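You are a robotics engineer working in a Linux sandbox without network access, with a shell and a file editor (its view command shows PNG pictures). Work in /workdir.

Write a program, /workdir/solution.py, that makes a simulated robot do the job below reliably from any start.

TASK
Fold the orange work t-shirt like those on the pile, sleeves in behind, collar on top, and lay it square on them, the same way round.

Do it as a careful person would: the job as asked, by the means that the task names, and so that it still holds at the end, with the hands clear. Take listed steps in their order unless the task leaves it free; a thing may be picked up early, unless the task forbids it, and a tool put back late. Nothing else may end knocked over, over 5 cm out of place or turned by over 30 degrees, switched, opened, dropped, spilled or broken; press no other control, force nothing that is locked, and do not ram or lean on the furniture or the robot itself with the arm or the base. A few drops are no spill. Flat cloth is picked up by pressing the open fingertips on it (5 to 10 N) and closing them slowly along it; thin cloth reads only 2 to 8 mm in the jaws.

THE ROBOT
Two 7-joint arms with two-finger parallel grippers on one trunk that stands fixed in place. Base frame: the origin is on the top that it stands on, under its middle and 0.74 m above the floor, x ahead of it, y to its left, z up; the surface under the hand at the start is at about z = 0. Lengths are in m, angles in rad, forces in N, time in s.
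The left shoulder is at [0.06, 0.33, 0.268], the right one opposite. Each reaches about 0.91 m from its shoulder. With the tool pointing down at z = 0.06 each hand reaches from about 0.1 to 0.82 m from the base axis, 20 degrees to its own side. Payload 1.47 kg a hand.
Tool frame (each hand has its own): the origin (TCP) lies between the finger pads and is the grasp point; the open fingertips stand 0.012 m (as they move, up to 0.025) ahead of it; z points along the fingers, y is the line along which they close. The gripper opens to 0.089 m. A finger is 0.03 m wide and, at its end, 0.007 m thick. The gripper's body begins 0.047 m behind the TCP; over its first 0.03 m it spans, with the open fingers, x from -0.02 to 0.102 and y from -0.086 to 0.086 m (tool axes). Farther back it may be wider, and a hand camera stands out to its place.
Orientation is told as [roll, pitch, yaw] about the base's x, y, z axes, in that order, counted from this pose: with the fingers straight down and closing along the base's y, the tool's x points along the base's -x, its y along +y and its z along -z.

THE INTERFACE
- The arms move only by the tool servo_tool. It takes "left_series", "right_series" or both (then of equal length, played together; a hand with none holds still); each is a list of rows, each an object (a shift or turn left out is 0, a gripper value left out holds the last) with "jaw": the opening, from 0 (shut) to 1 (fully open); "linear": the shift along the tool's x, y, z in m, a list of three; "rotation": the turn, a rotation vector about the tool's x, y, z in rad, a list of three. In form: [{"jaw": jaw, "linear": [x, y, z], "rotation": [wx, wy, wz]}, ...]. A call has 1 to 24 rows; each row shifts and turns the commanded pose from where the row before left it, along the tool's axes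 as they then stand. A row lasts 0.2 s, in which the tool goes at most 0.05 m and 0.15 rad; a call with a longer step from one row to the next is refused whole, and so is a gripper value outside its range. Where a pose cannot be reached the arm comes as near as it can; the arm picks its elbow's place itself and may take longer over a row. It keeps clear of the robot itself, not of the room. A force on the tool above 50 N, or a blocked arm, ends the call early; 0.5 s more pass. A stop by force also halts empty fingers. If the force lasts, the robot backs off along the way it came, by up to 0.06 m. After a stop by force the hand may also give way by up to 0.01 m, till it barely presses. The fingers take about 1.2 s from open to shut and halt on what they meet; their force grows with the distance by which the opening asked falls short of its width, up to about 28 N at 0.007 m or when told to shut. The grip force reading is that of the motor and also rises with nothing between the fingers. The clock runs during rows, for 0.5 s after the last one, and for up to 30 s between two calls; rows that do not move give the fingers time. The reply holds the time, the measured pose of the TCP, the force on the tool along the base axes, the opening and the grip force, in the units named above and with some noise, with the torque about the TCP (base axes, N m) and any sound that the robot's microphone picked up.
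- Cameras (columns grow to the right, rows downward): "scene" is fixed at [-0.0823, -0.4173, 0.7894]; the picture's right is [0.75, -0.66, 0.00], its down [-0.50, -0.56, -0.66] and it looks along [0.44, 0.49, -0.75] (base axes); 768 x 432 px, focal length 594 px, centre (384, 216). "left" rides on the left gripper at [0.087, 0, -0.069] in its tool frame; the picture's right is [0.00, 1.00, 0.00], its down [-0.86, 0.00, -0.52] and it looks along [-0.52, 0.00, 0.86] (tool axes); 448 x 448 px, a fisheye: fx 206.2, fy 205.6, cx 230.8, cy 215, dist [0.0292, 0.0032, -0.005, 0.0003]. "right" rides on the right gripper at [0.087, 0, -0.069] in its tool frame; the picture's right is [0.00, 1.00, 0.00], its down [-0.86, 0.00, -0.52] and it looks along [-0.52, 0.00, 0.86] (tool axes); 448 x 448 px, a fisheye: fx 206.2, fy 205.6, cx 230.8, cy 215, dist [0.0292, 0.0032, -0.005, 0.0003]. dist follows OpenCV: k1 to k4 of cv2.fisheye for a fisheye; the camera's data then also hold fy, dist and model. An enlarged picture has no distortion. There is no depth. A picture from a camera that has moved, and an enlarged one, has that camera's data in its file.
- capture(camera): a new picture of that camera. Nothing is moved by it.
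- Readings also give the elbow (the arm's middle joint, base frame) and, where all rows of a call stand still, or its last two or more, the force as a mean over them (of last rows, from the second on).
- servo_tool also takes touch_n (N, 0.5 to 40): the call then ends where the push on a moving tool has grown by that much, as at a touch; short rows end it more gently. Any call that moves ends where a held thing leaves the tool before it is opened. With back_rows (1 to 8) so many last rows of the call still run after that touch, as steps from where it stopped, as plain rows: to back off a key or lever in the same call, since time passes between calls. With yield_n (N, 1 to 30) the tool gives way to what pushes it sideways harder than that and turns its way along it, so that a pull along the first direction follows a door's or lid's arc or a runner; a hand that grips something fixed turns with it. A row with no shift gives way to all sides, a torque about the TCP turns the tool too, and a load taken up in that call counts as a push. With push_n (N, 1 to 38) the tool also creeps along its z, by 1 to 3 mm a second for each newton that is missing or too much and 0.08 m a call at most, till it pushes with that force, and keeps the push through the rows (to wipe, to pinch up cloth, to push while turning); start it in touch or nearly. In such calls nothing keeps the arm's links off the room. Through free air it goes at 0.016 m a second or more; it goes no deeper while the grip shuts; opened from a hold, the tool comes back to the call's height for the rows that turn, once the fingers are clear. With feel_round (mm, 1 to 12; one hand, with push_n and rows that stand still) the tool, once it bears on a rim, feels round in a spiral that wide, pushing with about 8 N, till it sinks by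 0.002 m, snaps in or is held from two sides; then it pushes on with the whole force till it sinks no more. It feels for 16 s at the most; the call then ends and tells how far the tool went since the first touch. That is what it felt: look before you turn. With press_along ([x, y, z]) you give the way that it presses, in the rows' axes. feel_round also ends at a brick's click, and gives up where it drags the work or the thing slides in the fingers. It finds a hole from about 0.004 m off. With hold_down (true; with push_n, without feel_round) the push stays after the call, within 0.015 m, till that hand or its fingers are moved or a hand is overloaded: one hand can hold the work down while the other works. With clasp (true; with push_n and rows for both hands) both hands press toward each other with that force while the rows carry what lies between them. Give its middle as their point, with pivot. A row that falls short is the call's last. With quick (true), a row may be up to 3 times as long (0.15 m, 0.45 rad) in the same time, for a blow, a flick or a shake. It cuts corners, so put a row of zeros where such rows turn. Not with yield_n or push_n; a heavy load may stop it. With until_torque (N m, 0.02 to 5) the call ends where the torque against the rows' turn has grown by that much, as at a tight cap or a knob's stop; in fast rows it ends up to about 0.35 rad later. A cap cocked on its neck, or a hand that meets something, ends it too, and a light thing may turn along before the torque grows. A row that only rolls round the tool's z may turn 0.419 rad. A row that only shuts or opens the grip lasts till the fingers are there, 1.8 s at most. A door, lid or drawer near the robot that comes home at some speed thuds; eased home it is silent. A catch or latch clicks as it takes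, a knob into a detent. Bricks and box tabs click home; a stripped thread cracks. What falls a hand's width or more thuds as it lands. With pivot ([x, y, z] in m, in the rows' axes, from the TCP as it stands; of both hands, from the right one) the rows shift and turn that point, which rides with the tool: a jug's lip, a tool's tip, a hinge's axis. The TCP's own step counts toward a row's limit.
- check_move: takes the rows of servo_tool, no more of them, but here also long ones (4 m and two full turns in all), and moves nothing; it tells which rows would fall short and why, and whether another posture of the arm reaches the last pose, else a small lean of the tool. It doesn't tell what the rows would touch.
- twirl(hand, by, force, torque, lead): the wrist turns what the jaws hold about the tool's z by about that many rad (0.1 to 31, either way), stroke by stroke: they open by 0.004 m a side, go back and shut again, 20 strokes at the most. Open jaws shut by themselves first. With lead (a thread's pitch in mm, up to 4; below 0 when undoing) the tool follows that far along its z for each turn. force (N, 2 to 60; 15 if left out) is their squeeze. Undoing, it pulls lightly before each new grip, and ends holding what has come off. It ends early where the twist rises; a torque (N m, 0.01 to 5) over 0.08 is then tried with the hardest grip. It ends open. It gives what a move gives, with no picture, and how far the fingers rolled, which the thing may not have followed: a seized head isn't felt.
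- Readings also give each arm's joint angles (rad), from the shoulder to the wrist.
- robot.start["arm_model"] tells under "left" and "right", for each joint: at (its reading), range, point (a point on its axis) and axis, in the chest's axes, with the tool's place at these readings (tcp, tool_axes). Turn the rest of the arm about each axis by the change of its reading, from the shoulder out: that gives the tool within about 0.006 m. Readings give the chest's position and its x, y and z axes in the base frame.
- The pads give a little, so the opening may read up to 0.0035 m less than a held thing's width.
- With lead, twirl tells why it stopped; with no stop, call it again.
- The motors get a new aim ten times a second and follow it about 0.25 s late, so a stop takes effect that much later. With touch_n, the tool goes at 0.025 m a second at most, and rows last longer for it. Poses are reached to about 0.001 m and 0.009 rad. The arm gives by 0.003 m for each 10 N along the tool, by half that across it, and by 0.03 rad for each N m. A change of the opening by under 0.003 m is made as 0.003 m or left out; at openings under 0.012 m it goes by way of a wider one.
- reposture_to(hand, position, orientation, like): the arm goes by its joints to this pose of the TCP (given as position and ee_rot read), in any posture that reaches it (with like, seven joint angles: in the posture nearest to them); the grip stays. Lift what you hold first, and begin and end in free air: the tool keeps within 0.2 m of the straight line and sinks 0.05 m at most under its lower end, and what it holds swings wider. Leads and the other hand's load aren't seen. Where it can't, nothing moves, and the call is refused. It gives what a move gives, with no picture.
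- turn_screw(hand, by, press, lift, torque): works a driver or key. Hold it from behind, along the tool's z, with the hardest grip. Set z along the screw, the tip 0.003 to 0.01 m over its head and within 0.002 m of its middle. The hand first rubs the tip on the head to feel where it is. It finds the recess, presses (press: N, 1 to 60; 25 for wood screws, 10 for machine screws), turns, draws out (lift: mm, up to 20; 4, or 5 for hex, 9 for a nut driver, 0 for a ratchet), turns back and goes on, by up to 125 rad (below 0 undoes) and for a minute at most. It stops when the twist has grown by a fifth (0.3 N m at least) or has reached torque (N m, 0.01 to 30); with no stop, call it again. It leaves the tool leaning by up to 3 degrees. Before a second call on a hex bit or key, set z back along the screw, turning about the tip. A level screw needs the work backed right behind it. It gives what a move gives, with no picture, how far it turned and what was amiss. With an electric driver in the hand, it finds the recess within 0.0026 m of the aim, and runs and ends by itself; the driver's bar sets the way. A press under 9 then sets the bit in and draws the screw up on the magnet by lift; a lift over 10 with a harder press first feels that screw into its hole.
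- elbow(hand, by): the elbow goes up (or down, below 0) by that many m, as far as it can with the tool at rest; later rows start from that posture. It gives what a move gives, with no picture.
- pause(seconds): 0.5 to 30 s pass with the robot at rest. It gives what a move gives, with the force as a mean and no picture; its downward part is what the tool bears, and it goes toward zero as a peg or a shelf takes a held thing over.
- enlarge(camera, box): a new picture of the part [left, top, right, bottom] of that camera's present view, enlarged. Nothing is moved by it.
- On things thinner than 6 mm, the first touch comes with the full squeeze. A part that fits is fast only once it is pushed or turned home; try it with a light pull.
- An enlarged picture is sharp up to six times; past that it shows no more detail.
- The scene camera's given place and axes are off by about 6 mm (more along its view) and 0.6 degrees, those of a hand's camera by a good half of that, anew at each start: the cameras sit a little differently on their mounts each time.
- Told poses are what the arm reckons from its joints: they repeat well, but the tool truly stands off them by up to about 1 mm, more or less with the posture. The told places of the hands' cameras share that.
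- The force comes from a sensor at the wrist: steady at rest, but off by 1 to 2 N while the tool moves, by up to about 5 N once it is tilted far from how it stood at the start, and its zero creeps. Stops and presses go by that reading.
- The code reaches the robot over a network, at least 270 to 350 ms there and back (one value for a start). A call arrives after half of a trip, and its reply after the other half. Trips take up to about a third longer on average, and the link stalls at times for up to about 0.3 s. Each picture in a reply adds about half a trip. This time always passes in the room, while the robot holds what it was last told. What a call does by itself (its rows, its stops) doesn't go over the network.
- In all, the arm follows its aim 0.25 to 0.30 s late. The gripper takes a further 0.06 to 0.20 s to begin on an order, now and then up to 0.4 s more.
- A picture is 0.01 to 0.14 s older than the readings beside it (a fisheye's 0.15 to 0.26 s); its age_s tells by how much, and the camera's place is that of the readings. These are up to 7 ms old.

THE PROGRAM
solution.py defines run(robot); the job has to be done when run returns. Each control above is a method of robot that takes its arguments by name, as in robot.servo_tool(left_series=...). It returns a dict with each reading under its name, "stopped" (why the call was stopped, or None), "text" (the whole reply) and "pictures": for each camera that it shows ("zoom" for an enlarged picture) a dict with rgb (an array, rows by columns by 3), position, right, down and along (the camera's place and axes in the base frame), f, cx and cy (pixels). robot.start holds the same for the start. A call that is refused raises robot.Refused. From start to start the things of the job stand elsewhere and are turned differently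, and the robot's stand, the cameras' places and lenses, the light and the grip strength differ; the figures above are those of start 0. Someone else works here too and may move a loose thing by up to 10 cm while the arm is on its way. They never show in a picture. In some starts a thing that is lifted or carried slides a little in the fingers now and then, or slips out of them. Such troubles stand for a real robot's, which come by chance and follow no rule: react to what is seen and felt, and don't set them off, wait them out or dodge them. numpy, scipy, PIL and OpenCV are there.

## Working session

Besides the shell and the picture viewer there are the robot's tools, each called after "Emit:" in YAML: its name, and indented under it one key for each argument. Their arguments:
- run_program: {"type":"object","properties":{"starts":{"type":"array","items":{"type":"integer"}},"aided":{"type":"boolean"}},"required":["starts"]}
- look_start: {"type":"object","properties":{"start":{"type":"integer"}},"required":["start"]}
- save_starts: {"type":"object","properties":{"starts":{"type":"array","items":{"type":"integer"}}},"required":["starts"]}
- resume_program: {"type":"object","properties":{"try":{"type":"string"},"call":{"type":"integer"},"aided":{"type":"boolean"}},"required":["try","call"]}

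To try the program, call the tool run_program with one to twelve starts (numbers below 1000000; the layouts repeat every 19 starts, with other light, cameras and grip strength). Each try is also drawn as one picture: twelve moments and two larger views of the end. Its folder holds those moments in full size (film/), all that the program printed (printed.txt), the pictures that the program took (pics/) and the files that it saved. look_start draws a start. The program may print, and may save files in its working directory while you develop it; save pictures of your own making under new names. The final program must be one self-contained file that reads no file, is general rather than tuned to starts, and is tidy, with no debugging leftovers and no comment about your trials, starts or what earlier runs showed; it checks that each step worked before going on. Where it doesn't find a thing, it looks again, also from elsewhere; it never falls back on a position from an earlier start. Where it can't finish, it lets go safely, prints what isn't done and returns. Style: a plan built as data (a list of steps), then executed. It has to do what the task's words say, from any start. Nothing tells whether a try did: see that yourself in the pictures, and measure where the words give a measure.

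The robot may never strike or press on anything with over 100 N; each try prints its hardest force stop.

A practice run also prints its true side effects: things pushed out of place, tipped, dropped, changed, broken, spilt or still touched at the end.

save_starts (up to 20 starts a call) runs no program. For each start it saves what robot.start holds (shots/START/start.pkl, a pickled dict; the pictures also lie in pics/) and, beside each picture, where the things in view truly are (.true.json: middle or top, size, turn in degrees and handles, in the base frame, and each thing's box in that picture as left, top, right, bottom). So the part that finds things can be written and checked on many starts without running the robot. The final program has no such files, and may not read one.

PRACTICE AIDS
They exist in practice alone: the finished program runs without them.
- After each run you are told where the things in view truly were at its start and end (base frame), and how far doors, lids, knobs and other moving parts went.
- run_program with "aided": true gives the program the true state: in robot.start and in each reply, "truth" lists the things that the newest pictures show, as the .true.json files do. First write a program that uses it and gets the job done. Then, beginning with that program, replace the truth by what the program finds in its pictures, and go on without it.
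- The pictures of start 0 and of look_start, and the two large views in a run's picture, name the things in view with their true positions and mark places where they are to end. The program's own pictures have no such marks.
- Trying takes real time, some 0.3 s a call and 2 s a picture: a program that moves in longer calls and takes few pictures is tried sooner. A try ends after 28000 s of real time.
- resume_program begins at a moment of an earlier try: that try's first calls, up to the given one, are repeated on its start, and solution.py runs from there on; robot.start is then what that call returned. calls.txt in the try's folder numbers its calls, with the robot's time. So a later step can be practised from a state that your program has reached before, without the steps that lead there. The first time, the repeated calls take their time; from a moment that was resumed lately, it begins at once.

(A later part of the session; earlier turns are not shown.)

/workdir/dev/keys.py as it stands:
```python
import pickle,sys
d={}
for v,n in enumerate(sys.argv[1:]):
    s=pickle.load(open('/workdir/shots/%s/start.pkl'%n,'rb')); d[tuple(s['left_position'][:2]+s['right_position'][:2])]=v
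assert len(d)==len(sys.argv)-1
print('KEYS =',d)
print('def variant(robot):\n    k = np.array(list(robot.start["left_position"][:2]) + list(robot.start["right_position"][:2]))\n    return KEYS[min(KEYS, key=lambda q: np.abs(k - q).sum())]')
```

Emit:
run_program:
  starts: [0,1,6,12,14,15,16,7,9,18,10,8]
  aided: true

```text
start 0: the program ran to its end; ended at 290 s after 115 calls; force stops 0; side effects: none; picture: runs/026_start0/film.png
truly, at the start (base frame, m): orange work t-shirt middle [0.244, -0.136, 0.017], its own corners (two of the hem, then the upper outer ends) [[0.412, 0.103, 0.002], [0.017, -0.131, 0.002], [0.442, -0.325, 0.002], [0.253, -0.057, 0.07]], the middle of its top edge [0.286, -0.182, 0.04], 35% lying open
truly, at the end (base frame, m): orange work t-shirt middle [0.265, -0.593, 0.051], its own corners (two of the hem, then the upper outer ends) [[0.367, -0.615, 0.058], [0.286, -0.681, 0.057], [0.352, -0.67, 0.041], [0.377, -0.639, 0.041]], the middle of its top edge [0.455, -0.639, 0.024], 31% lying open; folded orange t-shirt middle [0.267, -0.591, 0.029], turned -107.0 degrees; folded orange t-shirt middle [0.274, -0.589, 0.009], turned -108.0 degrees
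variant 0 {}

start 1: the program ran to its end; ended at 150 s after 53 calls; force stops 0; side effects: none; picture: runs/026_start1/film.png
truly, at the start (base frame, m): orange work t-shirt middle [0.242, -0.158, 0.017], its own corners (two of the hem, then the upper outer ends) [[0.425, 0.069, 0.002], [0.016, -0.139, 0.002], [0.428, -0.36, 0.002], [0.256, -0.08, 0.07]], the middle of its top edge [0.281, -0.207, 0.04], 35% lying open; folded orange t-shirt middle [0.258, -0.683, 0.029], turned -94.0 degrees; folded orange t-shirt middle [0.263, -0.685, 0.009], turned -97.0 degrees
truly, at the end (base frame, m): orange work t-shirt middle [0.35, 0.155, 0.013], its own corners (two of the hem, then the upper outer ends) [[0.343, 0.304, 0.008], [0.438, 0.307, 0.012], [0.529, 0.164, 0.001], [0.337, 0.171, 0.011]], the middle of its top edge [0.346, 0.269, 0.022], 27% lying open; folded orange t-shirt middle [0.258, -0.683, 0.029], turned -94.0 degrees; folded orange t-shirt middle [0.263, -0.685, 0.009], turned -97.0 degrees
variant 1 {'apart': 0.22, 'draw': 0.03}
Not done: fold it in half (stopped in row 11 (left hand): the arm was blocked (arm near the other arm); the commanded pose is now the measured one)

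start 6: the program ran to its end; ended at 285 s after 110 calls; force stops 0; side effects: none; picture: runs/026_start6/film.png
truly, at the start (base frame, m): orange work t-shirt middle [0.247, -0.148, 0.017], its own corners (two of the hem, then the upper outer ends) [[0.32, 0.134, 0.002], [0.033, -0.224, 0.002], [0.499, -0.256, 0.002], [0.228, -0.071, 0.07]], the middle of its top edge [0.302, -0.177, 0.04], 35% lying open; folded orange t-shirt middle [0.212, -0.672, 0.029], turned -74.0 degrees; folded orange t-shirt middle [0.213, -0.666, 0.009], turned -77.0 degrees
truly, at the end (base frame, m): orange work t-shirt middle [0.194, -0.683, 0.051], its own corners (two of the hem, then the upper outer ends) [[0.317, -0.637, 0.054], [0.327, -0.702, 0.049], [0.313, -0.771, 0.048], [0.25, -0.666, 0.047]], the middle of its top edge [0.367, -0.628, 0.041], 30% lying open; folded orange t-shirt middle [0.211, -0.669, 0.029], turned -75.0 degrees; folded orange t-shirt middle [0.218, -0.665, 0.009], turned -79.0 degrees
variant 2 {'end_z': 0.05, 'draw': 0.03, 'width': 0.268, 'near': 0.205, 'far_z': 0.457}

start 12: the program ran to its end; ended at 262 s after 105 calls; force stops 0; side effects: none; picture: runs/026_start12/film.png
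truly, at the start (base frame, m): orange work t-shirt middle [0.254, -0.155, 0.017], its own corners (two of the hem, then the upper outer ends) [[0.328, 0.128, 0.002], [0.04, -0.229, 0.002], [0.506, -0.263, 0.002], [0.235, -0.077, 0.07]], the middle of its top edge [0.309, -0.184, 0.04], 35% lying open; folded orange t-shirt middle [0.285, -0.665, 0.029], turned -99.0 degrees; folded orange t-shirt middle [0.29, -0.663, 0.009], turned -101.0 degrees
truly, at the end (base frame, m): orange work t-shirt middle [0.29, -0.671, 0.05], its own corners (two of the hem, then the upper outer ends) [[0.43, -0.643, 0.048], [0.422, -0.75, 0.049], [0.369, -0.803, 0.049], [0.403, -0.656, 0.054]], the middle of its top edge [0.467, -0.69, 0.041], 30% lying open; folded orange t-shirt middle [0.294, -0.667, 0.029], turned -98.0 degrees; folded orange t-shirt middle [0.298, -0.674, 0.009], turned -99.0 degrees
variant 3 {'end_z': 0.033, 'draw': 0.03, 'apex': 0.18}

start 14: the program ran to its end; ended at 170 s after 64 calls; force stops 1, the hardest at 50 N; side effects: shirt pile was pushed out of place; picture: runs/026_start14/film.png
truly, at the start (base frame, m): orange work t-shirt middle [0.212, -0.154, 0.017], its own corners (two of the hem, then the upper outer ends) [[0.372, 0.09, 0.002], [-0.014, -0.157, 0.002], [0.416, -0.337, 0.002], [0.218, -0.075, 0.07]], the middle of its top edge [0.255, -0.199, 0.04], 35% lying open; folded orange t-shirt middle [0.246, -0.62, 0.029], turned -85.0 degrees; folded orange t-shirt middle [0.249, -0.611, 0.009], turned -87.0 degrees
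truly, at the end (base frame, m): orange work t-shirt middle [0.357, 0.19, 0.012], its own corners (two of the hem, then the upper outer ends) [[0.33, 0.327, 0.007], [0.416, 0.312, 0.008], [0.499, 0.193, 0.019], [0.417, 0.259, 0.026]], the middle of its top edge [0.361, 0.322, 0.015], 27% lying open; folded orange t-shirt middle [0.333, -0.606, 0.029], turned -85.0 degrees; folded orange t-shirt middle [0.33, -0.595, 0.009], turned -86.0 degrees
variant 4 {'apart': 0.22, 'end_z': 0.05, 'inn': 0.026, 'gapn': 0.055}
Not done: slide the pile over (stopped in row 9 (right hand): the force on the tool passed its limit at 50 N (the readings are from after the stop); the commanded pose is now the measured one)

start 15: the program ran to its end; ended at 279 s after 112 calls; force stops 0; side effects: none; picture: runs/026_start15/film.png
truly, at the start (base frame, m): orange work t-shirt middle [0.256, -0.183, 0.017], its own corners (two of the hem, then the upper outer ends) [[0.422, 0.057, 0.002], [0.029, -0.18, 0.002], [0.455, -0.371, 0.002], [0.264, -0.104, 0.07]], the middle of its top edge [0.298, -0.229, 0.04], 35% lying open; folded orange t-shirt middle [0.265, -0.651, 0.029], turned -86.0 degrees; folded orange t-shirt middle [0.268, -0.643, 0.009], turned -88.0 degrees
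truly, at the end (base frame, m): orange work t-shirt middle [0.244, -0.651, 0.052], its own corners (two of the hem, then the upper outer ends) [[0.371, -0.619, 0.054], [0.377, -0.697, 0.049], [0.326, -0.773, 0.057], [0.337, -0.649, 0.045]], the middle of its top edge [0.42, -0.632, 0.041], 29% lying open; folded orange t-shirt middle [0.267, -0.65, 0.029], turned -86.0 degrees; folded orange t-shirt middle [0.274, -0.648, 0.009], turned -88.0 degrees
variant 5 {'end_z': 0.06, 'land': (0.19, 0.35), 'width': 0.268, 'near': 0.205, 'far_z': 0.457}

start 16: the program ran to its end; ended at 261 s after 105 calls; force stops 0; side effects: none; picture: runs/026_start16/film.png
truly, at the start (base frame, m): orange work t-shirt middle [0.246, -0.125, 0.017], its own corners (two of the hem, then the upper outer ends) [[0.438, 0.095, 0.002], [0.021, -0.096, 0.002], [0.423, -0.334, 0.002], [0.263, -0.047, 0.07]], the middle of its top edge [0.282, -0.175, 0.04], 35% lying open; folded orange t-shirt middle [0.312, -0.628, 0.029], turned -82.0 degrees; folded orange t-shirt middle [0.314, -0.616, 0.009], turned -85.0 degrees
truly, at the end (base frame, m): orange work t-shirt middle [0.319, -0.617, 0.051], its own corners (two of the hem, then the upper outer ends) [[0.436, -0.56, 0.042], [0.447, -0.647, 0.052], [0.427, -0.704, 0.049], [0.418, -0.611, 0.063]], the middle of its top edge [0.505, -0.589, 0.038], 31% lying open; folded orange t-shirt middle [0.321, -0.623, 0.029], turned -82.0 degrees; folded orange t-shirt middle [0.325, -0.616, 0.009], turned -84.0 degrees
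variant 6 {'apart': 0.2, 'end_z': 0.04, 'draw': 0.04, 'end': -0.14, 'stretch': 0.007}

start 7: the program ran to its end; ended at 174 s after 64 calls; force stops 1, the hardest at 50 N; side effects: shirt pile was pushed out of place; picture: runs/026_start7/film.png
truly, at the start (base frame, m): orange work t-shirt middle [0.192, -0.135, 0.017], its own corners (two of the hem, then the upper outer ends) [[0.311, 0.132, 0.002], [-0.031, -0.174, 0.002], [0.423, -0.282, 0.002], [0.186, -0.055, 0.07]], the middle of its top edge [0.242, -0.172, 0.04], 35% lying open; folded orange t-shirt middle [0.229, -0.594, 0.029], turned -82.0 degrees; folded orange t-shirt middle [0.231, -0.582, 0.009], turned -85.0 degrees
truly, at the end (base frame, m): orange work t-shirt middle [0.351, 0.191, 0.012], its own corners (two of the hem, then the upper outer ends) [[0.314, 0.324, 0.007], [0.417, 0.315, 0.009], [0.489, 0.184, 0.021], [0.216, 0.208, 0.018]], the middle of its top edge [0.364, 0.383, 0.002], 29% lying open; folded orange t-shirt middle [0.322, -0.57, 0.029], turned -80.0 degrees; folded orange t-shirt middle [0.313, -0.56, 0.009], turned -80.0 degrees
variant 7 {'spine_in': 0.014, 'spine_gap': 0.036, 'draw': 0.02}
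Not done: slide the pile over (stopped in row 10 (right hand): the force on the tool passed its limit at 50 N (the readings are from after the stop); the commanded pose is now the measured one)

start 9: the program ran to its end; ended at 287 s after 112 calls; force stops 0; side effects: none; picture: runs/026_start9/film.png
truly, at the start (base frame, m): orange work t-shirt middle [0.23, -0.151, 0.017], its own corners (two of the hem, then the upper outer ends) [[0.351, 0.115, 0.002], [0.007, -0.188, 0.002], [0.46, -0.3, 0.002], [0.224, -0.071, 0.07]], the middle of its top edge [0.28, -0.189, 0.04], 35% lying open; folded orange t-shirt middle [0.264, -0.691, 0.029], turned -84.0 degrees; folded orange t-shirt middle [0.267, -0.681, 0.009], turned -86.0 degrees
truly, at the end (base frame, m): orange work t-shirt middle [0.256, -0.705, 0.051], its own corners (two of the hem, then the upper outer ends) [[0.388, -0.682, 0.058], [0.384, -0.759, 0.049], [0.318, -0.843, 0.019], [0.364, -0.699, 0.046]], the middle of its top edge [0.438, -0.693, 0.041], 29% lying open; folded orange t-shirt middle [0.268, -0.692, 0.029], turned -84.0 degrees; folded orange t-shirt middle [0.275, -0.688, 0.009], turned -85.0 degrees
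variant 8 {'spine_in': 0.024, 'spine_gap': 0.056, 'draw': 0.03, 'end': -0.145, 'end_z': 0.045}

start 18: the program ran to its end; ended at 176 s after 66 calls; force stops 1, the hardest at 50 N; side effects: shirt pile was pushed out of place; picture: runs/026_start18/film.png
truly, at the start (base frame, m): orange work t-shirt middle [0.218, -0.139, 0.017], its own corners (two of the hem, then the upper outer ends) [[0.374, 0.108, 0.002], [-0.008, -0.146, 0.002], [0.426, -0.318, 0.002], [0.223, -0.06, 0.07]], the middle of its top edge [0.262, -0.183, 0.04], 35% lying open; folded orange t-shirt middle [0.204, -0.596, 0.029], turned -92.0 degrees; folded orange t-shirt middle [0.21, -0.596, 0.009], turned -95.0 degrees
truly, at the end (base frame, m): orange work t-shirt middle [0.357, 0.192, 0.013], its own corners (two of the hem, then the upper outer ends) [[0.339, 0.326, 0.016], [0.392, 0.322, 0.013], [0.461, 0.165, 0.011], [0.43, 0.26, 0.024]], the middle of its top edge [0.364, 0.378, 0.002], 26% lying open; folded orange t-shirt middle [0.306, -0.588, 0.029], turned -86.0 degrees; folded orange t-shirt middle [0.306, -0.577, 0.009], turned -87.0 degrees
variant 9 {'width': 0.246, 'near': 0.217, 'far_z': 0.447, 'apart': 0.2, 'draw': 0.03}
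Not done: slide the pile over (stopped in row 10 (right hand): the force on the tool passed its limit at 50 N (the readings are from after the stop); the commanded pose is now the measured one)

start 10: the program ran to its end; ended at 306 s after 115 calls; force stops 0; side effects: none; picture: runs/026_start10/film.png
truly, at the start (base frame, m): orange work t-shirt middle [0.233, -0.147, 0.017], its own corners (two of the hem, then the upper outer ends) [[0.355, 0.118, 0.002], [0.009, -0.183, 0.002], [0.462, -0.297, 0.002], [0.228, -0.067, 0.07]], the middle of its top edge [0.283, -0.185, 0.04], 35% lying open; folded orange t-shirt middle [0.166, -0.571, 0.029], turned -92.0 degrees; folded orange t-shirt middle [0.171, -0.57, 0.009], turned -95.0 degrees
truly, at the end (base frame, m): orange work t-shirt middle [0.163, -0.581, 0.052], its own corners (two of the hem, then the upper outer ends) [[0.296, -0.571, 0.047], [0.291, -0.629, 0.05], [0.203, -0.669, 0.055], [0.238, -0.556, 0.051]], the middle of its top edge [0.347, -0.594, 0.041], 29% lying open; folded orange t-shirt middle [0.171, -0.572, 0.029], turned -91.0 degrees; folded orange t-shirt middle [0.181, -0.577, 0.009], turned -93.0 degrees
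variant 10 {'end_z': 0.05, 'draw': 0.03, 'land': (0.195, 0.29), 'apex': 0.28}

start 8: the program ran to its end; ended at 275 s after 112 calls; force stops 0; side effects: none; picture: runs/026_start8/film.png
truly, at the start (base frame, m): orange work t-shirt middle [0.237, -0.145, 0.017], its own corners (two of the hem, then the upper outer ends) [[0.363, 0.118, 0.002], [0.013, -0.178, 0.002], [0.464, -0.298, 0.002], [0.233, -0.065, 0.07]], the middle of its top edge [0.286, -0.184, 0.04], 35% lying open
truly, at the end (base frame, m): orange work t-shirt middle [0.226, -0.682, 0.051], its own corners (two of the hem, then the upper outer ends) [[0.364, -0.685, 0.048], [0.319, -0.732, 0.048], [0.286, -0.806, 0.058], [0.322, -0.719, 0.052]], the middle of its top edge [0.411, -0.726, 0.041], 29% lying open; folded orange t-shirt middle [0.244, -0.683, 0.029], turned -104.0 degrees; folded orange t-shirt middle [0.25, -0.679, 0.009], turned -107.0 degrees
variant 11 {'draw': 0.03, 'vn': 0.02, 'width': 0.268, 'near': 0.205, 'far_z': 0.457}
```

```bash
cd /workdir; ls; ls dev; cat dev/build.sh; cat dev/v26.py; cat dev/dbg.py
```

```text
dev
pics
runs
shots
solution.py
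start0
tmp
build.sh
c1_base.py
c1_base_024.py
c2_job.py
c3_job.py
c4_job.py
c5_job.py
dbg.py
dry1.py
e1.py
e2.py
e3.py
e4.py
e5.py
e6.py
e7.py
e7a.py
e8.py
half.py
heap.py
keys.py
kin.py
last.py
lib0.py
lib1.py
lib2.py
lib3.py
lib4.py
meas.py
mock.py
mock2.py
mock3.py
mock4.py
mock5.py
mock6.py
mont.py
near.py
nth.py
pinches.py
pp.py
probe.py
sel.py
stack.py
tab.py
tops.py
tpl.py
v15.py
v16.py
v17.py
v19.py
v20.py
v24.py
v26.py
view.py
vis.py
#!/bin/bash
# build.sh variants.py starts...
cd /workdir; v=$1; shift
(cat dev/c1_base.py dev/c5_job.py dev/dbg.py; python3 dev/keys.py "$@" | head -1; cat dev/$v) > solution.py
def side_views(job):
    p = job.pile
    job.arms.move({"right": [Pose((0.40, -0.42, 0.25), PI, WIDE), Pose(at(p.world(-0.06, -0.27), 0.09), PI, WIDE, (0, 0.7))],
                   "left": [Pose((0.40, 0.2, 0.25), PI, WIDE), Pose(at(p.world(-0.06, 0.27), 0.09), PI, WIDE, (0, -0.7))]})
    _peek(job)
    job.arms.move({"right": [Pose((0.40, -0.42, 0.25), PI, WIDE), Pose((0.40, -0.25, 0.32), PI, WIDE)], "left": [Pose((0.40, 0.2, 0.25), PI), PARKED["left"]]})
PLAN.insert(-1, ("side views", side_views, lambda job: None))
W = dict(width=0.268, near=0.205, far_z=0.457)
VARIANTS = [
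 dict(),
 dict(apart=0.22, draw=0.03),
 dict(end_z=0.05, draw=0.03, **W),
 dict(end_z=0.033, draw=0.03, apex=0.18),
 dict(apart=0.22, end_z=0.05, inn=0.026, gapn=0.055),
 dict(end_z=0.06, land=(0.19, 0.35), **W),
 dict(apart=0.2, end_z=0.04, draw=0.04, end=-0.14, stretch=0.007),
 dict(spine_in=0.014, spine_gap=0.036, draw=0.02),
 dict(spine_in=0.024, spine_gap=0.056, draw=0.03, end=-0.145, end_z=0.045),
 dict(width=0.246, near=0.217, far_z=0.447, apart=0.2, draw=0.03),
 dict(end_z=0.05, draw=0.03, land=(0.195, 0.29), apex=0.28),
 dict(draw=0.03, vn=0.02, **W),
]


# ================= practice wrapper (not part of the final program)
import time, inspect
LOG = open("log.txt", "w")
def log(*a): print(*a, file=LOG); LOG.flush()
def r3(a): return np.round(np.asarray(a, float), 3).tolist()
class Spy:
    def __init__(s, robot): s.robot, s.start, s.Refused, s.t = robot, robot.start, robot.Refused, time.time(); s.n = {}
    def where(s):
        fs = [f for f in inspect.stack()[2:] if f.function not in ("play", "move", "look", "run", "_run", "<lambda>", "search", "g", "_p", "see_shirt", "attempt", "<module>")]
        return "/".join("%s:%d" % (f.function, f.lineno) for f in fs[:2] if "solution" in f.filename or True)
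    def servo_tool(s, **k):
        r = s.robot.servo_tool(**k)
        log("==", s.where(), "t=%.1f real %.0f" % (r["time"], time.time() - s.t), ("STOPPED " + r["stopped"]) if r["stopped"] else "")
        for h in HANDS:
            if h + "_series" in k: log("   ", h[0], r[h + "_position"], "F", r[h + "_force"], "M", r[h + "_wrist_torque"], "w", r[h + "_width"], r[h + "_grip_force"], "q", np.round(r[h + "_joint angles"], 2).tolist())
        for l in r["text"].split("\n"):
            if "short" in l or "sound" in l: log("NOTE", l)
        return r
    def capture(s, camera):
        r = s.robot.capture(camera=camera); s.n[camera] = s.n.get(camera, -1) + 1
        T_ = r.get("truth", [])
        log("PIC", camera, s.n[camera], s.where(), "|", [(t["centre"], t["yaw"] + 90) for t in T_ if "folded" in t["name"]], "|", [(t["own_corners"], t["neck"], t["top_z"]) for t in T_ if "own_corners" in t])
        return r
    def reposture_to(s, **k):
        h = k["hand"]
        try: r = s.robot.reposture_to(**k)
        except s.robot.Refused as e: log("REPOSTURE refused", h, e); raise
        log("REPOSTURE", h, r3(k["like"]), "->", r3(r[h + "_joint angles"]), r[h + "_position"], r["stopped"]); return r
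    def __getattr__(s, n): return getattr(s.robot, n)
def _wrap(name):
    f = getattr(Job, name)
    def g(self, *a, **k):
        r = f(self, *a, **k); L = r.local(r.outline)
        log("SEEN", name, r3(r.origin), "%.1f deg" % np.degrees(r.angle), "box", r3(L.min(0)), r3(L.max(0))); return r
    setattr(Job, name, g)
_wrap("see_shirt"); _wrap("see_pile")
_pinch = Job.pinch
def _p(self, grips, *a, **k):
    e = {h: g.edge.copy() for h, g in grips.items()}
    try: return _pinch(self, grips, *a, **k)
    finally: log("PINCH", {h: (r3(g.spot()), "fix %.3f" % ((g.edge - e[h]) @ g.inward), self.shirt and r3(self.shirt.local(g.spot()))) for h, g in grips.items()})
Job.pinch = _p
def _peek(job, *cams):
    for c in cams or ("left", "right"): job.arms.robot.capture(camera=c)
T["peek"] = _peek
_run = run
def run(robot):
    k = np.array(list(robot.start["left_position"][:2]) + list(robot.start["right_position"][:2]))
    v = KEYS[min(KEYS, key=lambda q: np.abs(k - q).sum())]
    T.update(VARIANTS[v % len(VARIANTS)]); print("variant", v, VARIANTS[v % len(VARIANTS)])
    _run(Spy(robot))
```

```bash
cd /workdir; cat dev/c1_base.py
```

```text
"""Fold the orange work t-shirt and lay it square on the pile.

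The shirt is spread out and turned face down, both sides are folded onto its back,
and the collar half is folded over the hem half. Laying it on the pile takes two
hands and the left one cannot reach the pile, so the pile is slid over for that and
slid back afterwards.

On a shirt, u runs toward the collar and v to the left of that. Metres and radians.
"""
from dataclasses import dataclass, replace

import cv2
import numpy as np
from scipy import ndimage
from scipy.spatial.transform import Rotation

PI = np.pi
QUARTER = PI / 2


class Trouble(Exception):
    """A step did not work."""


class Slip(Trouble):
    """The cloth left the fingers."""


def require(condition, complaint):
    if not condition:
        raise Trouble(complaint)


# ---------------------------------------------------------------- plane geometry

def heading(angle):
    return np.array([np.cos(angle), np.sin(angle)])


def angle_of(vector):
    return float(np.arctan2(vector[1], vector[0]))


def left_of(vector):
    return np.array([-vector[1], vector[0]])


def cross(a, b):
    return a[..., 0] * b[..., 1] - a[..., 1] * b[..., 0]


def distance(a, b):
    return np.linalg.norm(np.subtract(a, b), axis=-1)


def at(xy, z):
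    return np.array([xy[0], xy[1], z], float)


def wrap(angle, near, period=2 * PI):
    """The equivalent angle that lies closest to near."""
    return near + (angle - near + period / 2) % period - period / 2


class Frame:
    """A place and a direction on the table, with the outline of what lies there."""

    def __init__(self, origin, angle, outline=None):
        self.origin, self.angle, self.outline = np.array(origin, float), angle, outline
        self.u = heading(angle)
        self.v = left_of(self.u)

    def world(self, u, v):
        return self.origin + u * self.u + v * self.v

    def local(self, points):
        return (np.asarray(points) - self.origin) @ np.stack([self.u, self.v], 1)

    def span(self, axis, offset):
        """Where a line along u (axis 0) or v (axis 1) enters and leaves the outline."""
        points = self.local(self.outline)
        hits = points[np.abs(points[:, 1 - axis] - offset) < 0.004, axis]
        require(len(hits), "the shirt's outline is not as it should be")
        return np.array([hits.min(), hits.max()])

    def fitted(self, across):
        """The frame whose u runs along the outline's right side (across 0) or its middle (across 0.5)."""
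        us = self.local(self.outline)[:, 0]
        along = us.min() + np.ptp(us) * np.linspace(0.12, 0.88, 13)
        slant, offset = np.polyfit(along, [self.span(1, u) @ (1 - across, across) for u in along], 1)
        return Frame(self.world(0, offset), self.angle + slant, self.outline)


# ---------------------------------------------------------------- seeing

CELL = 0.002
GRID = np.stack(np.meshgrid(np.arange(0.76, -0.14, -CELL), np.arange(0.8, -1.1, -CELL), indexing="ij"), -1)


def colours(picture, points, height):
    """What a hand camera's picture shows at these table places; black where it doesn't."""
    rays = np.dstack([points, np.full(points.shape[:2], height)]) - picture["position"]
    x, y, z = (rays @ np.asarray(picture[axis]) for axis in ("right", "down", "along"))
    radius = np.hypot(x, y) + 1e-12
    theta = np.arctan2(radius, z)
    bent = theta * (1 + sum(k * theta ** (2 * n + 2) for n, k in enumerate(picture["dist"])))
    column = np.where(theta < 1.1, picture["cx"] + picture["f"] * bent * x / radius, -10)
    row = picture["cy"] + picture["fy"] * bent * y / radius
    return cv2.remap(picture["rgb"], column.astype("f4"), row.astype("f4"), cv2.INTER_CUBIC)


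def orange(picture, height, points=GRID):
    """Which of these table places show orange cloth."""
    def warmth(rgb):
        return (rgb[..., 0] - rgb[..., 2]) / (rgb.sum(2) + 15)

    whole = picture["rgb"].astype("f4")
    plain = (whole.sum(2) > 200) & (warmth(whole) < 0.2)
    cast = np.median(warmth(whole)[plain]) if plain.any() else 0.0
    rgb = cv2.GaussianBlur(colours(picture, points, height).astype("f4"), (0, 0), 0.8)
    return (warmth(rgb) > cast + 0.17) & (rgb[..., 0] > 1.25 * rgb[..., 1])


def morph(mask, operation, size):
    kernel = cv2.getStructuringElement(cv2.MORPH_ELLIPSE, (size, size))
    return cv2.morphologyEx(mask.astype("u1"), operation, kernel) > 0


def regions(mask, least_area):
    labels, count = ndimage.label(mask)
    areas = np.bincount(labels.ravel()) * CELL ** 2
    return [labels == n for n in range(1, count + 1) if areas[n] > least_area]


def patches(mask):
    return regions(ndimage.binary_fill_holes(morph(mask, cv2.MORPH_OPEN, 3)), 0.02)


def outline_of(patch):
    """The patch's edge, anticlockwise, as points one cell apart."""
    contours, _ = cv2.findContours(patch.astype("u1"), cv2.RETR_EXTERNAL, cv2.CHAIN_APPROX_NONE)
    columns, rows = max(contours, key=len)[:, 0].T
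    points = ndimage.gaussian_filter1d(GRID[rows, columns], 1.0, axis=0, mode="wrap")
    if cross(points, np.roll(points, -1, 0)).sum() < 0:
        points = points[::-1]
    points = np.vstack([points, points[:1]])
    run = np.r_[0, np.cumsum(distance(points[1:], points[:-1]))]
    return np.stack([np.interp(np.arange(0, run[-1], CELL), run, points[:, k]) for k in (0, 1)], 1)


def edge_at(outline, index, further=0.0):
    """The point that far along the outline from index, and the way into the cloth there."""
    stretch = outline[(index + round(further / CELL) + np.arange(-8, 9)) % len(outline)]
    return stretch.mean(0), left_of(heading(angle_of(stretch[-1] - stretch[0])))


def corners_of(outline, reach):
    """The outline's sharp outer corners as indices, and its turn over this reach at every point."""
    reach = round(reach / CELL)
    before, after = outline - np.roll(outline, reach, 0), np.roll(outline, -reach, 0) - outline
    turn = np.arctan2(cross(before, after), (before * after).sum(1))
    sharpest = turn == ndimage.maximum_filter1d(turn, 2 * reach + 1, mode="wrap")
    return np.flatnonzero(sharpest & (turn > 1.0)), turn


def find_edge(picture, length):
    """An edge of this length between two square corners of the nearest cloth: (outline, index of its end)."""
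    cloths = patches(orange(picture, 0.003))
    if not cloths:
        return None
    outline = outline_of(min(cloths, key=lambda patch: distance(GRID[patch], picture["position"][:2]).min()))
    corners, turn = corners_of(outline, 0.04)
    corners = corners[turn[corners] > 1.1]
    for start, end in zip(corners, np.roll(corners, -1)):
        if abs((end - start) % len(outline) * CELL - length) < 0.02 + 0.05 * length and abs(turn[end] - QUARTER) < 0.3:
            return outline, end
    return None


def stripes(mask):
    """The shirts' pale chest stripes, each as (region, frame across it)."""
    gaps = morph(morph(mask, cv2.MORPH_CLOSE, 27) & ~mask, cv2.MORPH_OPEN, 7)
    found = []
    for region in regions(gaps, 0.003):
        points = GRID[region]
        spread, axes = np.linalg.eigh(np.cov(points.T))
        width, length = np.sqrt(12 * spread)
        if 0.16 < length < 0.27 and 0.022 < width < 0.06:
            found.append((region, Frame(points.mean(0), angle_of(axes[:, 0]))))
    return found


def find_front(picture, height, near, within, least_y=-2.0):
    """The shirt front whose stripe is nearest to a place, as a frame on that stripe."""
    mask = orange(picture, height) & (GRID[..., 1] > least_y)
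    for region, stripe in sorted(stripes(mask), key=lambda s: distance(s[1].origin, near)):
        if distance(stripe.origin, near) > within:
            break
        for patch in patches(mask | morph(region, cv2.MORPH_DILATE, 5)):
            if patch[region].any():
                outline = outline_of(patch)
                ways = [Frame(stripe.origin, wrap(stripe.angle + turn, 0), outline) for turn in (0, PI)]
                front = min(ways, key=lambda way: abs(way.span(0, 0)[1] - COLLAR))
                if -0.08 < front.span(0, 0)[1] - COLLAR < 0.04:
                    return front
    return None


def find_back(picture, near):
    """The face-down shirt at a place, as a frame on its middle with u toward the robot's right."""
    mask = orange(picture, 0.008)
    cloths = [patch for patch in patches(mask) if distance(GRID[patch].mean(0), near) < 0.2]
    if not cloths or any(distance(stripe.origin, near) < 0.3 for _, stripe in stripes(mask)):
        return None
    outline = outline_of(max(cloths, key=np.sum))
    middle, _, degrees = cv2.minAreaRect(outline.astype("f4"))
    return Frame(middle, wrap(np.radians(degrees), -QUARTER, QUARTER), outline).fitted(0.5)


def share_of_cloth(picture, frame, us, vs, height=0.003):
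    """How much of a rectangle in this frame shows orange cloth."""
    u, v = np.meshgrid(np.arange(*us, CELL / 2), np.arange(*vs, CELL / 2))
    return orange(picture, height, frame.world(u[..., None], v[..., None])).mean()


# ---------------------------------------------------------------- moving

HANDS = ("left", "right")
SHOULDERS = {"left": np.array([0.06, 0.33, 0.268]), "right": np.array([0.06, -0.33, 0.268])}
TOOL_DOWN = np.diag([-1.0, 1.0, -1.0])
WIDE = 0.0887
PLUMB = (0.0, 0.0)


@dataclass
class Pose:
    """Yaw counts on past a full turn, as the wrist does. The fingers are swung toward lean."""
    point: tuple
    yaw: float
    opening: float = None
    lean: tuple = None

    def rotation(self):
        swing = Rotation.from_rotvec([self.lean[1], -self.lean[0], 0.0])
        return (swing * Rotation.from_euler("z", self.yaw)).as_matrix() @ TOOL_DOWN

    def moved(self, shift, **changes):
        return replace(self, point=np.add(self.point, shift), **changes)


def needed_lean(hand, point):
    """The least lean with which the arm is neither stretched nor folded up at this point."""
    x, y, z = np.subtract(point, SHOULDERS[hand])
    radius = np.hypot(x, y)
    lean = np.arange(-0.6, 1.6, 0.01)
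    wrist_out = radius - 0.27 * np.sin(lean) - 0.076 * np.cos(lean)
    wrist_up = z + 0.27 * np.cos(lean) - 0.076 * np.sin(lean)
    strain = np.maximum(np.hypot(wrist_out, wrist_up) - 0.615, 0) + np.maximum(0.16 - wrist_out, 0) * (wrist_up < 0.35)
    return lean[np.argmin(strain + 0.006 * np.abs(lean))] * np.array([x, y]) / radius


def touch_height(pose):
    """How high the tool stands when its lowest fingertip meets the table."""
    link = (pose.opening / 2 - 0.009) / 0.055
    finger = 0.025 - 0.055 * (1 - np.sqrt(1 - link ** 2))
    return float(np.abs(pose.rotation()[2]) @ (0.012, pose.opening / 2, finger))


class Arms:
    """Moves the hands through poses in the base frame."""

    def __init__(self, robot):
        self.robot, self.reading = robot, robot.start
        self.pose = {hand: self.measured(hand) for hand in HANDS}
        self.holding = set()

    def measured(self, hand):
        point = np.array(self.reading[hand + "_position"])
        tool = Rotation.from_euler("xyz", self.reading[hand + "_ee_rot"])
        fingers = tool.apply([0, 0, -1])
        lean = np.arccos(np.clip(-fingers[2], -1, 1)) * heading(angle_of(fingers))
        yaw = angle_of((Rotation.from_rotvec([-lean[1], lean[0], 0]) * tool).apply([1, 0, 0]))
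        wrist = self.reading[hand + "_joint angles"][6] * (1 if hand == "left" else -1)
        return Pose(point, wrap(yaw, angle_of(point - SHOULDERS[hand]) + PI + wrist), None, lean)

    def look(self, hand):
        return self.robot.capture(camera=hand)["pictures"][hand]

    def push(self, hand):
        return self.reading[hand + "_force"][2]

    def width(self, hand):
        return self.reading[hand + "_width"]

    def grips_cloth(self, hand):
        return 0.001 < self.width(hand) < 0.02

    def move(self, ways, step=0.045, **options):
        """Both hands pass their n-th poses together; a hand with fewer stays at its last."""
        stations = [{hand: way[min(n, len(way) - 1)] for hand, way in ways.items()} for n in range(max(map(len, ways.values())))]
        while stations:
            rows = self.rows_through(stations, step)
            count = -(-len(rows) // -(-len(rows) // 24))
            self.play({hand: [row[hand] for row in rows[:count]] for hand in ways}, options)
            for hand, pose in rows[count - 1].items():
                require(distance(self.reading[hand + "_position"], pose.point) < 0.03, f"the {hand} hand did not get there")
            stations = rows[count:]

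    def rows_through(self, stations, step):
        here, rows = self.pose, []
        for station in stations:
            there = {hand: pose if pose.lean is not None else replace(pose, lean=needed_lean(hand, pose.point))
                     for hand, pose in station.items()}
            count = max(self.rows_needed(here[hand], there[hand], step) for hand in there)
            rows += [{hand: self.between(here[hand], there[hand], k / count) for hand in there} for k in range(1, count + 1)]
            here = there
        return rows

    @staticmethod
    def between(a, b, share):
        def mix(first, second):
            return np.add(first, share * np.subtract(second, first))
        return Pose(mix(a.point, b.point), mix(a.yaw, b.yaw), b.opening, mix(a.lean, b.lean))

    @classmethod
    def rows_needed(cls, a, b, step):
        turns = Rotation.from_matrix([cls.between(a, b, k / 8).rotation() for k in range(9)])
        fastest = 8 * (turns[:-1].inv() * turns[1:]).magnitude().max()
        return max(1, int(np.ceil(max(distance(a.point, b.point) / step, fastest / 0.145) - 0.02)))

    def play(self, poses, options):
        series = {}
        for hand, way in poses.items():
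            series[hand + "_series"] = rows = []
            for a, b in zip([self.pose[hand]] + way, way):
                axes = a.rotation().T
                rows.append({"linear": (axes @ np.subtract(b.point, a.point)).tolist(),
                             "rotation": Rotation.from_matrix(axes @ b.rotation()).as_rotvec().tolist()})
                if b.opening is not None:
                    rows[-1]["jaw"] = min(b.opening / WIDE, 1.0)
        self.reading = self.robot.servo_tool(**series, **options)
        for hand, way in poses.items():
            fell_short = self.reading["stopped"] or f"{hand} hand out of reach" in self.reading["text"]
            self.pose[hand] = self.measured(hand) if fell_short else way[-1]
        if self.reading["stopped"]:
            raise (Slip if "left the tool" in self.reading["stopped"] else Trouble)(self.reading["stopped"])
        for hand in self.holding:
            require(self.grips_cloth(hand), f"the {hand} hand lost the shirt")

    def raise_elbows(self):
        """Bring an elbow that has drifted aside back above its arm, if that hand is in free air."""
        for hand, mirror in zip(HANDS, (-1, 1)):
            joints, pose = self.reading[hand + "_joint angles"], self.pose[hand]
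            if abs(joints[2] - 0.3) > 0.4 and pose.point[2] > 0.2:
                bearing = angle_of(np.subtract(pose.point, SHOULDERS[hand]))
                like = [mirror * bearing - 0.3, joints[1], 0.3, joints[3], 0.0, joints[5], mirror * (bearing + PI - pose.yaw)]
                self.reading = self.robot.reposture_to(hand=hand, position=self.reading[hand + "_position"],
                                                       orientation=self.reading[hand + "_ee_rot"], like=like)
                self.pose[hand] = self.measured(hand)

    def let_go(self, then, draw=(0.0, 0.0)):
        """Open while drawing aside, lift clear of the cloth, and go on through the poses in then."""
        self.holding.clear()
        self.move({hand: [self.pose[hand].moved(at(share * np.array(draw), rise), opening=0.04)
                          for share, rise in ((0.5, 0), (1, 0.03), (1, 0.08))] + then[hand] for hand in HANDS})
```

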